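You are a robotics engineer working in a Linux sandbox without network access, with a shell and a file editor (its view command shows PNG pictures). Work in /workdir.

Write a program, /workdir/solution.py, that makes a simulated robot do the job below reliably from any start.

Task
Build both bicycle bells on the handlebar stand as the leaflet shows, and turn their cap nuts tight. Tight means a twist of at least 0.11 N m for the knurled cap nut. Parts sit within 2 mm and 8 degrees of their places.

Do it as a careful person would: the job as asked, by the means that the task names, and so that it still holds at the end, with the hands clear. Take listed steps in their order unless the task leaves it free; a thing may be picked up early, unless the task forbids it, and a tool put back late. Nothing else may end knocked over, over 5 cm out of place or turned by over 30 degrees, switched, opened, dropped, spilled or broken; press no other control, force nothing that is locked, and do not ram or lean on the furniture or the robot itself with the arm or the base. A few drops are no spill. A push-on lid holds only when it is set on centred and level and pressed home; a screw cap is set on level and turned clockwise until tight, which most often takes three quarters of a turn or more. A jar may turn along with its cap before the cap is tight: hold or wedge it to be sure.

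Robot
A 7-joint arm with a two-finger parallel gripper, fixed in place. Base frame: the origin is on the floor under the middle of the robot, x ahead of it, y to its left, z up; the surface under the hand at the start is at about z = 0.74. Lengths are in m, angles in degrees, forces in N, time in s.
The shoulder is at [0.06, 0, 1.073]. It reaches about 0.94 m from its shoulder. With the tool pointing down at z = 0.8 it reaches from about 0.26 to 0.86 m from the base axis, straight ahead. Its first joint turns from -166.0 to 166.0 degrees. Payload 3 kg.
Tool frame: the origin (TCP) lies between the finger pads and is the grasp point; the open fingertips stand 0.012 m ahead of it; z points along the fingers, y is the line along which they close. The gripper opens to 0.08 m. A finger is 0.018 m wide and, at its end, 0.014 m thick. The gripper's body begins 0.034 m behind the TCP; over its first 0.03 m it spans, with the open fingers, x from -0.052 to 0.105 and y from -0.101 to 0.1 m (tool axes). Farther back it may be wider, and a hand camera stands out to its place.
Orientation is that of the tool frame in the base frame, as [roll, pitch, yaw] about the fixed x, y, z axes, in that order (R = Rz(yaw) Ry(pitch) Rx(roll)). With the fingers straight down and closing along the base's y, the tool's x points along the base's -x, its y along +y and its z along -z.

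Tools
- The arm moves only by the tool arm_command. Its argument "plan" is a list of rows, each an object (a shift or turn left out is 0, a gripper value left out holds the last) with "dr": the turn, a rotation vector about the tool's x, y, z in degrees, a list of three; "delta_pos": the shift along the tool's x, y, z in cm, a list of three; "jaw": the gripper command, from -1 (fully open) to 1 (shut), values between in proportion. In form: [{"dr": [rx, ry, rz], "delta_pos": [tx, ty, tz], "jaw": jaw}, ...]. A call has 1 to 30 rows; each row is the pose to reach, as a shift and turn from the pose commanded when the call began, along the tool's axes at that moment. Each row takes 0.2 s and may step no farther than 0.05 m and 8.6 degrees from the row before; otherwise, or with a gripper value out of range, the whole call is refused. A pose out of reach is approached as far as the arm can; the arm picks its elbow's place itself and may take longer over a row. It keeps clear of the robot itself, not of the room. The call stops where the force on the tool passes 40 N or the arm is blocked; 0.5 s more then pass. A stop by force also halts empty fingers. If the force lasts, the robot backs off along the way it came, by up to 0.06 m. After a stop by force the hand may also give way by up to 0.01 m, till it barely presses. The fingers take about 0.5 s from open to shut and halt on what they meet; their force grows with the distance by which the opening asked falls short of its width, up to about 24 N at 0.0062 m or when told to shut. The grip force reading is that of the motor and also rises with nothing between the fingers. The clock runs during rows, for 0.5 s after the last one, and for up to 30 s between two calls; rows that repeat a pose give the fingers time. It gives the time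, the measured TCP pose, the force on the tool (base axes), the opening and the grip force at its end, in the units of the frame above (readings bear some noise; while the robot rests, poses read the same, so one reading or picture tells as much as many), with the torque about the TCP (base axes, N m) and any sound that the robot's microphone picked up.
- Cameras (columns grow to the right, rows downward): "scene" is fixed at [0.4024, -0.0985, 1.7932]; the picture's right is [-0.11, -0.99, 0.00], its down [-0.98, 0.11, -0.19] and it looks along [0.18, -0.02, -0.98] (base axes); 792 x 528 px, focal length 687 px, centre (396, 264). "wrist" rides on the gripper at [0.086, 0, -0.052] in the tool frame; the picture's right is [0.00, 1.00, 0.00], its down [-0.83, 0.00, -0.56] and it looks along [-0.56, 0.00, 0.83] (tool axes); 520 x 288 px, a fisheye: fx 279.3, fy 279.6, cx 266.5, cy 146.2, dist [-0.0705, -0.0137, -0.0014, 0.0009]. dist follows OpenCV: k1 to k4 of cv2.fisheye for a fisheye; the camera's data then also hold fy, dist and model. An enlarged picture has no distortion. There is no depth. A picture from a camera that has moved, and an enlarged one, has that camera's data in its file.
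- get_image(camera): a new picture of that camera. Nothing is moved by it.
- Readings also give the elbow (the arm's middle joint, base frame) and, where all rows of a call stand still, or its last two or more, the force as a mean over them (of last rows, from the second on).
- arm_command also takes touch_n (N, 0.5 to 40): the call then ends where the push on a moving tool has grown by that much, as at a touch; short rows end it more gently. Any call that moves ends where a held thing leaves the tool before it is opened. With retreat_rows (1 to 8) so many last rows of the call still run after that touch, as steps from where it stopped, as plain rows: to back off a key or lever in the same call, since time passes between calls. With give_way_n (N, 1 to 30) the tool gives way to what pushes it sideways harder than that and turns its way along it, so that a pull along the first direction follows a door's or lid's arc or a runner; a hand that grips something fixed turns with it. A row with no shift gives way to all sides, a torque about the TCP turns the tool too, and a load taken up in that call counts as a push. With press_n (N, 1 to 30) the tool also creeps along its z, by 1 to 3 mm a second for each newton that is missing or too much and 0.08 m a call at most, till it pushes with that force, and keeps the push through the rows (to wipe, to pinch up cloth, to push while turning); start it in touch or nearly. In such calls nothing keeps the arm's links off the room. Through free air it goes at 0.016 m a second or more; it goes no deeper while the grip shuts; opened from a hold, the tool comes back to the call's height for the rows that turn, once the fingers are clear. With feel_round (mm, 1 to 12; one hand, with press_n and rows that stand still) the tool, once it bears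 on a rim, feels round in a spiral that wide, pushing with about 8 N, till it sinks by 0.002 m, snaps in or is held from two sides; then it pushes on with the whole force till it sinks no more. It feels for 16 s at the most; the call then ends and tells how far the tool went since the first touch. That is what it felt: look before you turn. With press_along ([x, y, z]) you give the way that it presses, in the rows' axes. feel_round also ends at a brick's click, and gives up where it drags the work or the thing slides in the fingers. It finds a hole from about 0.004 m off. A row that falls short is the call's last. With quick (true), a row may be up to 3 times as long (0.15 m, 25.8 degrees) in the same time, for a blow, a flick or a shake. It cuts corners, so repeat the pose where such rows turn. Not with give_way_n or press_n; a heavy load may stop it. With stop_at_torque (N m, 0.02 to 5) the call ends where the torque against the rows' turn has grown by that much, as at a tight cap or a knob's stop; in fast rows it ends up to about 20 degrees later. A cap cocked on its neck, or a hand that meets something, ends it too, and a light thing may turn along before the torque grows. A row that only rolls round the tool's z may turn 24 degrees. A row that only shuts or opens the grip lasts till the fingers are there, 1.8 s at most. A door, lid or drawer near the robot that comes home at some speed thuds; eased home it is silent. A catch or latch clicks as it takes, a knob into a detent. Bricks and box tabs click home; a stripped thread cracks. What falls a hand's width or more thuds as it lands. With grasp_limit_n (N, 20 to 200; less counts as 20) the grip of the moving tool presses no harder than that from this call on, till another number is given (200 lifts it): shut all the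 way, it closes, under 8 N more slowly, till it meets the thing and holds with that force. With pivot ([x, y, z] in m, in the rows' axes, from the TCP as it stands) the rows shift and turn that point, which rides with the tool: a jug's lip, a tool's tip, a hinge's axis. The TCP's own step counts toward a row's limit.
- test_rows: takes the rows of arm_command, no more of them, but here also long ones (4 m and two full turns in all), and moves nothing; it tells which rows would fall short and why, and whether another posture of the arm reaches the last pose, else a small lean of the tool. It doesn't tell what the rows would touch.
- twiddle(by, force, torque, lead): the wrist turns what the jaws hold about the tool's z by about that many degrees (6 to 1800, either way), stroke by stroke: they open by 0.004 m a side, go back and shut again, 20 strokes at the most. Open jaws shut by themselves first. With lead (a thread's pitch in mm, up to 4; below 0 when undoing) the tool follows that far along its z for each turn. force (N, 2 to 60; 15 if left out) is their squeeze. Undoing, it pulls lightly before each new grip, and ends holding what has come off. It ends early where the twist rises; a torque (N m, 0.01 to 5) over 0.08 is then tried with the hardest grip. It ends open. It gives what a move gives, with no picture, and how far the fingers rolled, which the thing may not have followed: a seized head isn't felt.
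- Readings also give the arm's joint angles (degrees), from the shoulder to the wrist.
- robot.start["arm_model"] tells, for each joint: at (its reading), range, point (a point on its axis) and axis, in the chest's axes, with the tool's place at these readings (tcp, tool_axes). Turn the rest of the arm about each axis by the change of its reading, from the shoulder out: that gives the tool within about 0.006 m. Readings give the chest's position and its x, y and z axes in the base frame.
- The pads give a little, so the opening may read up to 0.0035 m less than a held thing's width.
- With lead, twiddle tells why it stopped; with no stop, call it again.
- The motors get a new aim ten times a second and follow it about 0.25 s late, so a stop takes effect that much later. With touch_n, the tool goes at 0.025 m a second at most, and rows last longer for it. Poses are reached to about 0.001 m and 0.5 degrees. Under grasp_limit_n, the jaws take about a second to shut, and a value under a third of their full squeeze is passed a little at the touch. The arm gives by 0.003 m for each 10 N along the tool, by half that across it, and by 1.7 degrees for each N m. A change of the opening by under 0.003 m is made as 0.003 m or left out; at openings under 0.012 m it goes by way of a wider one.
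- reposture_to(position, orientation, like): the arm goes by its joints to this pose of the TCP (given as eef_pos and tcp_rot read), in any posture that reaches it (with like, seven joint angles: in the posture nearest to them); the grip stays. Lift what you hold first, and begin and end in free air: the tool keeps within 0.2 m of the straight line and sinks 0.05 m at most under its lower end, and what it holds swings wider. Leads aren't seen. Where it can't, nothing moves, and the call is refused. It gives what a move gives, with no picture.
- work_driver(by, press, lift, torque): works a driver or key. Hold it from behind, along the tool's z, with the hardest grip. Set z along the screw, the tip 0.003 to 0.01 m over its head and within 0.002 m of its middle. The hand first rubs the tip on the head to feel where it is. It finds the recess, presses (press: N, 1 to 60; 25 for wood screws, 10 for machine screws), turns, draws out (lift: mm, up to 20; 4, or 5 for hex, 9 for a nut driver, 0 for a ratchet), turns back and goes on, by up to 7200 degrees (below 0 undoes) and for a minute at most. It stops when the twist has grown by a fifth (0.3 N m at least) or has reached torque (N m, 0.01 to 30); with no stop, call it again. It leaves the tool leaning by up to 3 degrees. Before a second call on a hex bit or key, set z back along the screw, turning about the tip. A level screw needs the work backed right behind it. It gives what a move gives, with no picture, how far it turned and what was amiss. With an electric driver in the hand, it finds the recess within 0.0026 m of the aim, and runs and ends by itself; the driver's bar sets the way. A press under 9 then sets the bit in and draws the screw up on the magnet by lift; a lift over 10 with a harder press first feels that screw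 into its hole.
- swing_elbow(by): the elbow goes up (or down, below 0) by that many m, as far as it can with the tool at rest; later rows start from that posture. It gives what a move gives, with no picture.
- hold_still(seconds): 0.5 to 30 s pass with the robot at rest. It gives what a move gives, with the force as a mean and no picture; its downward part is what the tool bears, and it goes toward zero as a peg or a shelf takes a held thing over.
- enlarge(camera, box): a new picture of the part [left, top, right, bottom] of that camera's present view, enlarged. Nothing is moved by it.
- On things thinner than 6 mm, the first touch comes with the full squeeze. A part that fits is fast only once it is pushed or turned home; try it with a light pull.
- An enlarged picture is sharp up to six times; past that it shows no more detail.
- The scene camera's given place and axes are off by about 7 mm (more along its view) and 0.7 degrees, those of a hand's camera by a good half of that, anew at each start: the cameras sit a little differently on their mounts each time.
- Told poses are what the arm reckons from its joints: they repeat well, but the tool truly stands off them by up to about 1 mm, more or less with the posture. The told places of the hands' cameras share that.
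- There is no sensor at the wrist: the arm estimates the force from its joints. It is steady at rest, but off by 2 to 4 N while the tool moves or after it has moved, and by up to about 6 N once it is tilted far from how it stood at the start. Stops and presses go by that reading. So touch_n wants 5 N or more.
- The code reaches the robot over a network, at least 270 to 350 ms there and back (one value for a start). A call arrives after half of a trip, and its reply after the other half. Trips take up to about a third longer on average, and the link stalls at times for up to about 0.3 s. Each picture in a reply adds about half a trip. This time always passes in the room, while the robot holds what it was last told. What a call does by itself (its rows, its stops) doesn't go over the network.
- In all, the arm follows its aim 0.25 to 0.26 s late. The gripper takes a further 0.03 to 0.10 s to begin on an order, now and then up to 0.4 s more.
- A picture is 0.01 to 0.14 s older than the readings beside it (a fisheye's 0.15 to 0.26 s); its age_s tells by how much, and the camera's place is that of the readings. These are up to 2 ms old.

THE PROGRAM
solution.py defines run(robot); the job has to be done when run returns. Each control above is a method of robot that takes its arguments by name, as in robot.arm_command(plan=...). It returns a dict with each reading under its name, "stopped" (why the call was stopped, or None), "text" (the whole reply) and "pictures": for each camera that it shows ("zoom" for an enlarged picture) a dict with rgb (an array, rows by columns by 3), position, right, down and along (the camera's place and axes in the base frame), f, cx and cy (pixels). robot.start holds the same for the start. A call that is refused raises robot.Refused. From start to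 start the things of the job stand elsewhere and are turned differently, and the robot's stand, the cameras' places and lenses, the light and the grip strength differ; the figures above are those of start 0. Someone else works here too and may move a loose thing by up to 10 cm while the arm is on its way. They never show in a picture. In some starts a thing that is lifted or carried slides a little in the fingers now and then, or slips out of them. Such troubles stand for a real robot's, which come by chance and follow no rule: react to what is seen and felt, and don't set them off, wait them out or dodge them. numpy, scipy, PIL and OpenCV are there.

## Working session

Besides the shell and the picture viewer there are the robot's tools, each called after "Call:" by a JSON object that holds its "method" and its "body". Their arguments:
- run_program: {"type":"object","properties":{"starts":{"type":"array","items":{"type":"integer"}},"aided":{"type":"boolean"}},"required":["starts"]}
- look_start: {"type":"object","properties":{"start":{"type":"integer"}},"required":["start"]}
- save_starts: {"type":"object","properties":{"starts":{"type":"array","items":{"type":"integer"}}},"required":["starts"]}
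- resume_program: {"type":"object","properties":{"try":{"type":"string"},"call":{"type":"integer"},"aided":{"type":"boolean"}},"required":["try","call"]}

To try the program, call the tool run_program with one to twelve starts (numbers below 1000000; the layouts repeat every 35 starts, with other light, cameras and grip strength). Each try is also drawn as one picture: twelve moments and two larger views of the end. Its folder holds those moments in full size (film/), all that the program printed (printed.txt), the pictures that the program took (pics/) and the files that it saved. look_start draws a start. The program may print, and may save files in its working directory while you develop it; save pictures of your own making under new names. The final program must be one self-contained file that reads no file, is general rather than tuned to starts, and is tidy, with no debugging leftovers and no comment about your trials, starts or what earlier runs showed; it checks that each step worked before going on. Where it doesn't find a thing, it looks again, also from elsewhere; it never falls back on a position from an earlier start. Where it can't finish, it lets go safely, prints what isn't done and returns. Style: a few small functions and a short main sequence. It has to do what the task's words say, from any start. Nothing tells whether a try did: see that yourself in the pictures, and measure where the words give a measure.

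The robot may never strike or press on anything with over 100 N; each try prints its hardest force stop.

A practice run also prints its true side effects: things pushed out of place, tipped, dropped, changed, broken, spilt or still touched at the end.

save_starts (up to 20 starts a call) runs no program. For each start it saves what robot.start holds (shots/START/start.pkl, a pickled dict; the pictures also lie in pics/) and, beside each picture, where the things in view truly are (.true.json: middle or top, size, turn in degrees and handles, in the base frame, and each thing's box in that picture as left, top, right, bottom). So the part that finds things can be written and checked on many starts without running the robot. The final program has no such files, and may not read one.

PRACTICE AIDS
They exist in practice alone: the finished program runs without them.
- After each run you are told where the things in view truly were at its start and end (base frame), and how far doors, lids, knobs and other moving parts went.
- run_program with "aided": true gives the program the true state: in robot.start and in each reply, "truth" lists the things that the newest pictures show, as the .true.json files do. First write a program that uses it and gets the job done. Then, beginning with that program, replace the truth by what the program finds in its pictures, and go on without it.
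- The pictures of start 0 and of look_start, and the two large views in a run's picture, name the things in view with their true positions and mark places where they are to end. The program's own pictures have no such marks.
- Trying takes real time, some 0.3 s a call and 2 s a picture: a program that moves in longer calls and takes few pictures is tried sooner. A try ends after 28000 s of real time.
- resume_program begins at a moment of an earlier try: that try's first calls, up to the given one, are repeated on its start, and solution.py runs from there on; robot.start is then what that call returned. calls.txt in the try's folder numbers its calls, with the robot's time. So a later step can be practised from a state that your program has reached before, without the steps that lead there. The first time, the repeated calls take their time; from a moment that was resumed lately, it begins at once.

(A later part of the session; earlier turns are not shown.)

```bash
cd /workdir && cut -c1-170 runs/023_start65/trace.txt | grep -v "pre-grasp\|off \[\|seating\|down miss" | sed -n '/LIE/,$p' | head -70
```

```text
LIE
 942 #14  twiddle -1500 0.3 -940.0 None z 45.8
1012 #14  twiddle -1500 0.3 -900.0 None z 45.3
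  STOP t=1055 it has come off its thread and is still held
1055 #14  twiddle -1500 0.3 -540.0 it has come off its thread and is still held z 50.2
stand [0.29, 0.26, 0.06, 0.27]
stand [0.29, 0.26, 0.06, 0.27, 0.01, -0.03, -0.01, -0.03]
stand [0.29, 0.26, 0.06, 0.27, 0.01, -0.03, -0.01, -0.03, 0.08, 0.57, 0.08, 0.57]
calibration [0.37, 0.23]
stand [0.12, 0.59, -0.12, 0.16]
calibration [0.38, 0.24]
1223 #38 examine cap nut [ 0.486 -0.395  0.746] share 0.55 agree 0.81 tilt 0 [ 0.484 -0.395  0.745] R 4.0
1223 #38  grasp cost 7.6 own 0.6 False w 15 lean 0 pitch 0 [-0.  0.  9.]
1242 #39  gripped 14.0 F [ 0.1 -0.4  1.1]
1245 #40  in hand share 0.80 [-0.  -0.  -0.1] [ 0.2 -0.1  0.2]
1262 #42 examine cap nut [ 0.486 -0.394  0.745] share 0.61 agree 0.82 tilt 1 [ 0.486 -0.394  0.745] R 4.0
1262 #42  grasp cost 7.6 own 0.6 False w 15 lean 1 pitch 0 [-0.  0.  9.]
1275 #43  gripped 14.0 F [-0.6 -1.2  0.5]
1278 #44  in hand share 0.67 [-0. -0.  0.] [-0.1 -0.1 -0.5]
1293 #46 examine cap nut [ 0.486 -0.394  0.746] share 0.58 agree 0.82 tilt 1 [ 0.486 -0.394  0.745] R 3.9
1293 #46  grasp cost 7.6 own 0.6 False w 15 lean 1 pitch 0 [0. 0. 9.]
1305 #47  gripped 14.0 F [-0.3 -0.1  0.4]
1308 #48  in hand share 0.73 [-0.  -0.  -0.4] [-0.1  0.4  0.6]
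1323 #50 examine cap nut [ 0.487 -0.394  0.746] share 0.58 agree 0.82 tilt 1 [ 0.486 -0.395  0.745] R 3.9
1323 #50  grasp cost 7.6 own 0.6 False w 15 lean 1 pitch 0 [-0.  0.  9.]
1335 #51  gripped 14.0 F [ 0.4 -1.6  1.5]
1338 #52  in hand share 0.75 [-0.1  0.  -0.5] [-0.1  0.1  0. ]
1353 #54 examine cap nut [ 0.486 -0.394  0.746] share 0.61 agree 0.82 tilt 0 [ 0.485 -0.394  0.745] R 4.0
1353 #54  grasp cost 7.6 own 0.6 False w 15 lean 0 pitch 0 [ 0. -0.  9.]
1367 #55  gripped 14.4 F [-0.2  0.2 -0.2]
1370 #56  in hand share 0.76 [-0.1  0.  -0.1] [-0.1 -0.2 -1.1]
1385 #58 examine cap nut [ 0.487 -0.394  0.745] share 0.61 agree 0.81 tilt 1 [ 0.486 -0.394  0.745] R 4.1
1385 #58  grasp cost 7.6 own 0.6 False w 15 lean 1 pitch 0 [0. 0. 9.]
1398 #59  gripped 14.4 F [-0.5 -0.8  0.2]
1401 #60  in hand share 0.76 [-0.   0.  -0.2] [-0.1  0.3 -1. ]
1416 #62 examine cap nut [ 0.486 -0.394  0.746] share 0.60 agree 0.82 tilt 1 [ 0.486 -0.394  0.745] R 4.0
1416 #62  grasp cost 7.6 own 0.6 False w 15 lean 1 pitch 0 [-0. -0.  9.]
1428 #63  gripped 14.0 F [ 0.1 -0.5  0.4]
1431 #64  in hand share 0.66 [-0.1 -0.  -0.5] [-0.1  0.6 -0.9]
1446 #66 examine cap nut [ 0.486 -0.394  0.746] share 0.60 agree 0.82 tilt 0 [ 0.486 -0.394  0.745] R 4.0
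1446 #66  grasp cost 7.6 own 0.6 False w 15 lean 0 pitch 0 [ 0. -0.  9.]
1460 #67  gripped 14.4 F [-0.2 -1.5  0. ]
1463 #68  in hand share 0.80 [-0.1  0.  -0.4] [-0.2 -0.1 -0.4]
1478 #70 examine cap nut [ 0.486 -0.394  0.746] share 0.58 agree 0.82 tilt 1 [ 0.486 -0.394  0.745] R 3.9
1478 #70  grasp cost 7.6 own 0.6 False w 15 lean 1 pitch 0 [-0.  0.  9.]
1492 #71  gripped 14.0 F [0.  0.1 0.2]
1495 #72  in hand share 0.81 [-0. -0. -0.] [-0.  -0.1  1. ]
1512 #74 examine cap nut [ 0.486 -0.394  0.746] share 0.62 agree 0.81 tilt 1 [ 0.485 -0.395  0.745] R 4.1
1512 #74  grasp cost 7.6 own 0.6 False w 15 lean 1 pitch 0 [0. 0. 9.]
1524 #75  gripped 14.4 F [-0.8  0.   0.1]
1527 #76  in hand share 0.73 [-0.1  0.  -0.3] [-0.   0.1 -0.1]
1543 #78 examine cap nut [ 0.486 -0.394  0.746] share 0.55 agree 0.81 tilt 3 [ 0.485 -0.394  0.745] R 3.9
1543 #78  grasp cost 7.6 own 0.6 False w 15 lean 3 pitch 0 [-0. -0.  9.]
1557 #79  gripped 14.0 F [0.5 0.3 1.9]
1560 #80  in hand share 0.81 [-0.1 -0.  -0.1] [0.2 2.4 1.3]
1577 #82 examine cap nut [ 0.487 -0.394  0.746] share 0.60 agree 0.82 tilt 1 [ 0.487 -0.394  0.745] R 4.0
1577 #82  grasp cost 7.6 own 0.6 False w 15 lean 1 pitch 0 [ 0. -0.  9.]
1590 #83  gripped 14.0 F [ 0.8 -0.9 -1.1]
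1592 #84  in hand share 0.66 [-0.1  0.  -0.1] [-0.3 -0.  -0.4]
1607 #86 examine cap nut [ 0.486 -0.394  0.746] share 0.55 agree 0.80 tilt 3 [ 0.485 -0.394  0.745] R 3.9
1607 #86  grasp cost 7.6 own 0.6 False w 15 lean 3 pitch 0 [0. 0. 9.]
1622 #87  gripped 14.4 F [-0.7 -2.1 -1.2]
1624 #88  in hand share 0.81 [-0.  -0.1 -0.3] [0.1 2.3 2.2]
1642 #90 examine cap nut [ 0.487 -0.394  0.746] share 0.58 agree 0.82 tilt 0 [ 0.486 -0.395  0.745] R 4.0
1642 #90  grasp cost 7.6 own 0.6 False w 15 lean 0 pitch 0 [ 0. -0.  9.]
1658 #91  gripped 14.4 F [ 0.2 -0.5  0.9]
1661 #92  in hand share 0.79 [-0.  -0.   0.3] [ 0.1 -0.2 -1.9]
  STOP t=1667 the held thing left the tool; the commanded pose is now the measured one
1700 #101 examine cap nut [ 0.488 -0.4    0.749] share 0.53 agree 0.81 tilt 2 [ 0.488 -0.4    0.744] R 3.7
1700 #101  grasp cost 7.6 own 0.6 False w 15 lean 2 pitch 0 [-0.  0.  9.]
```

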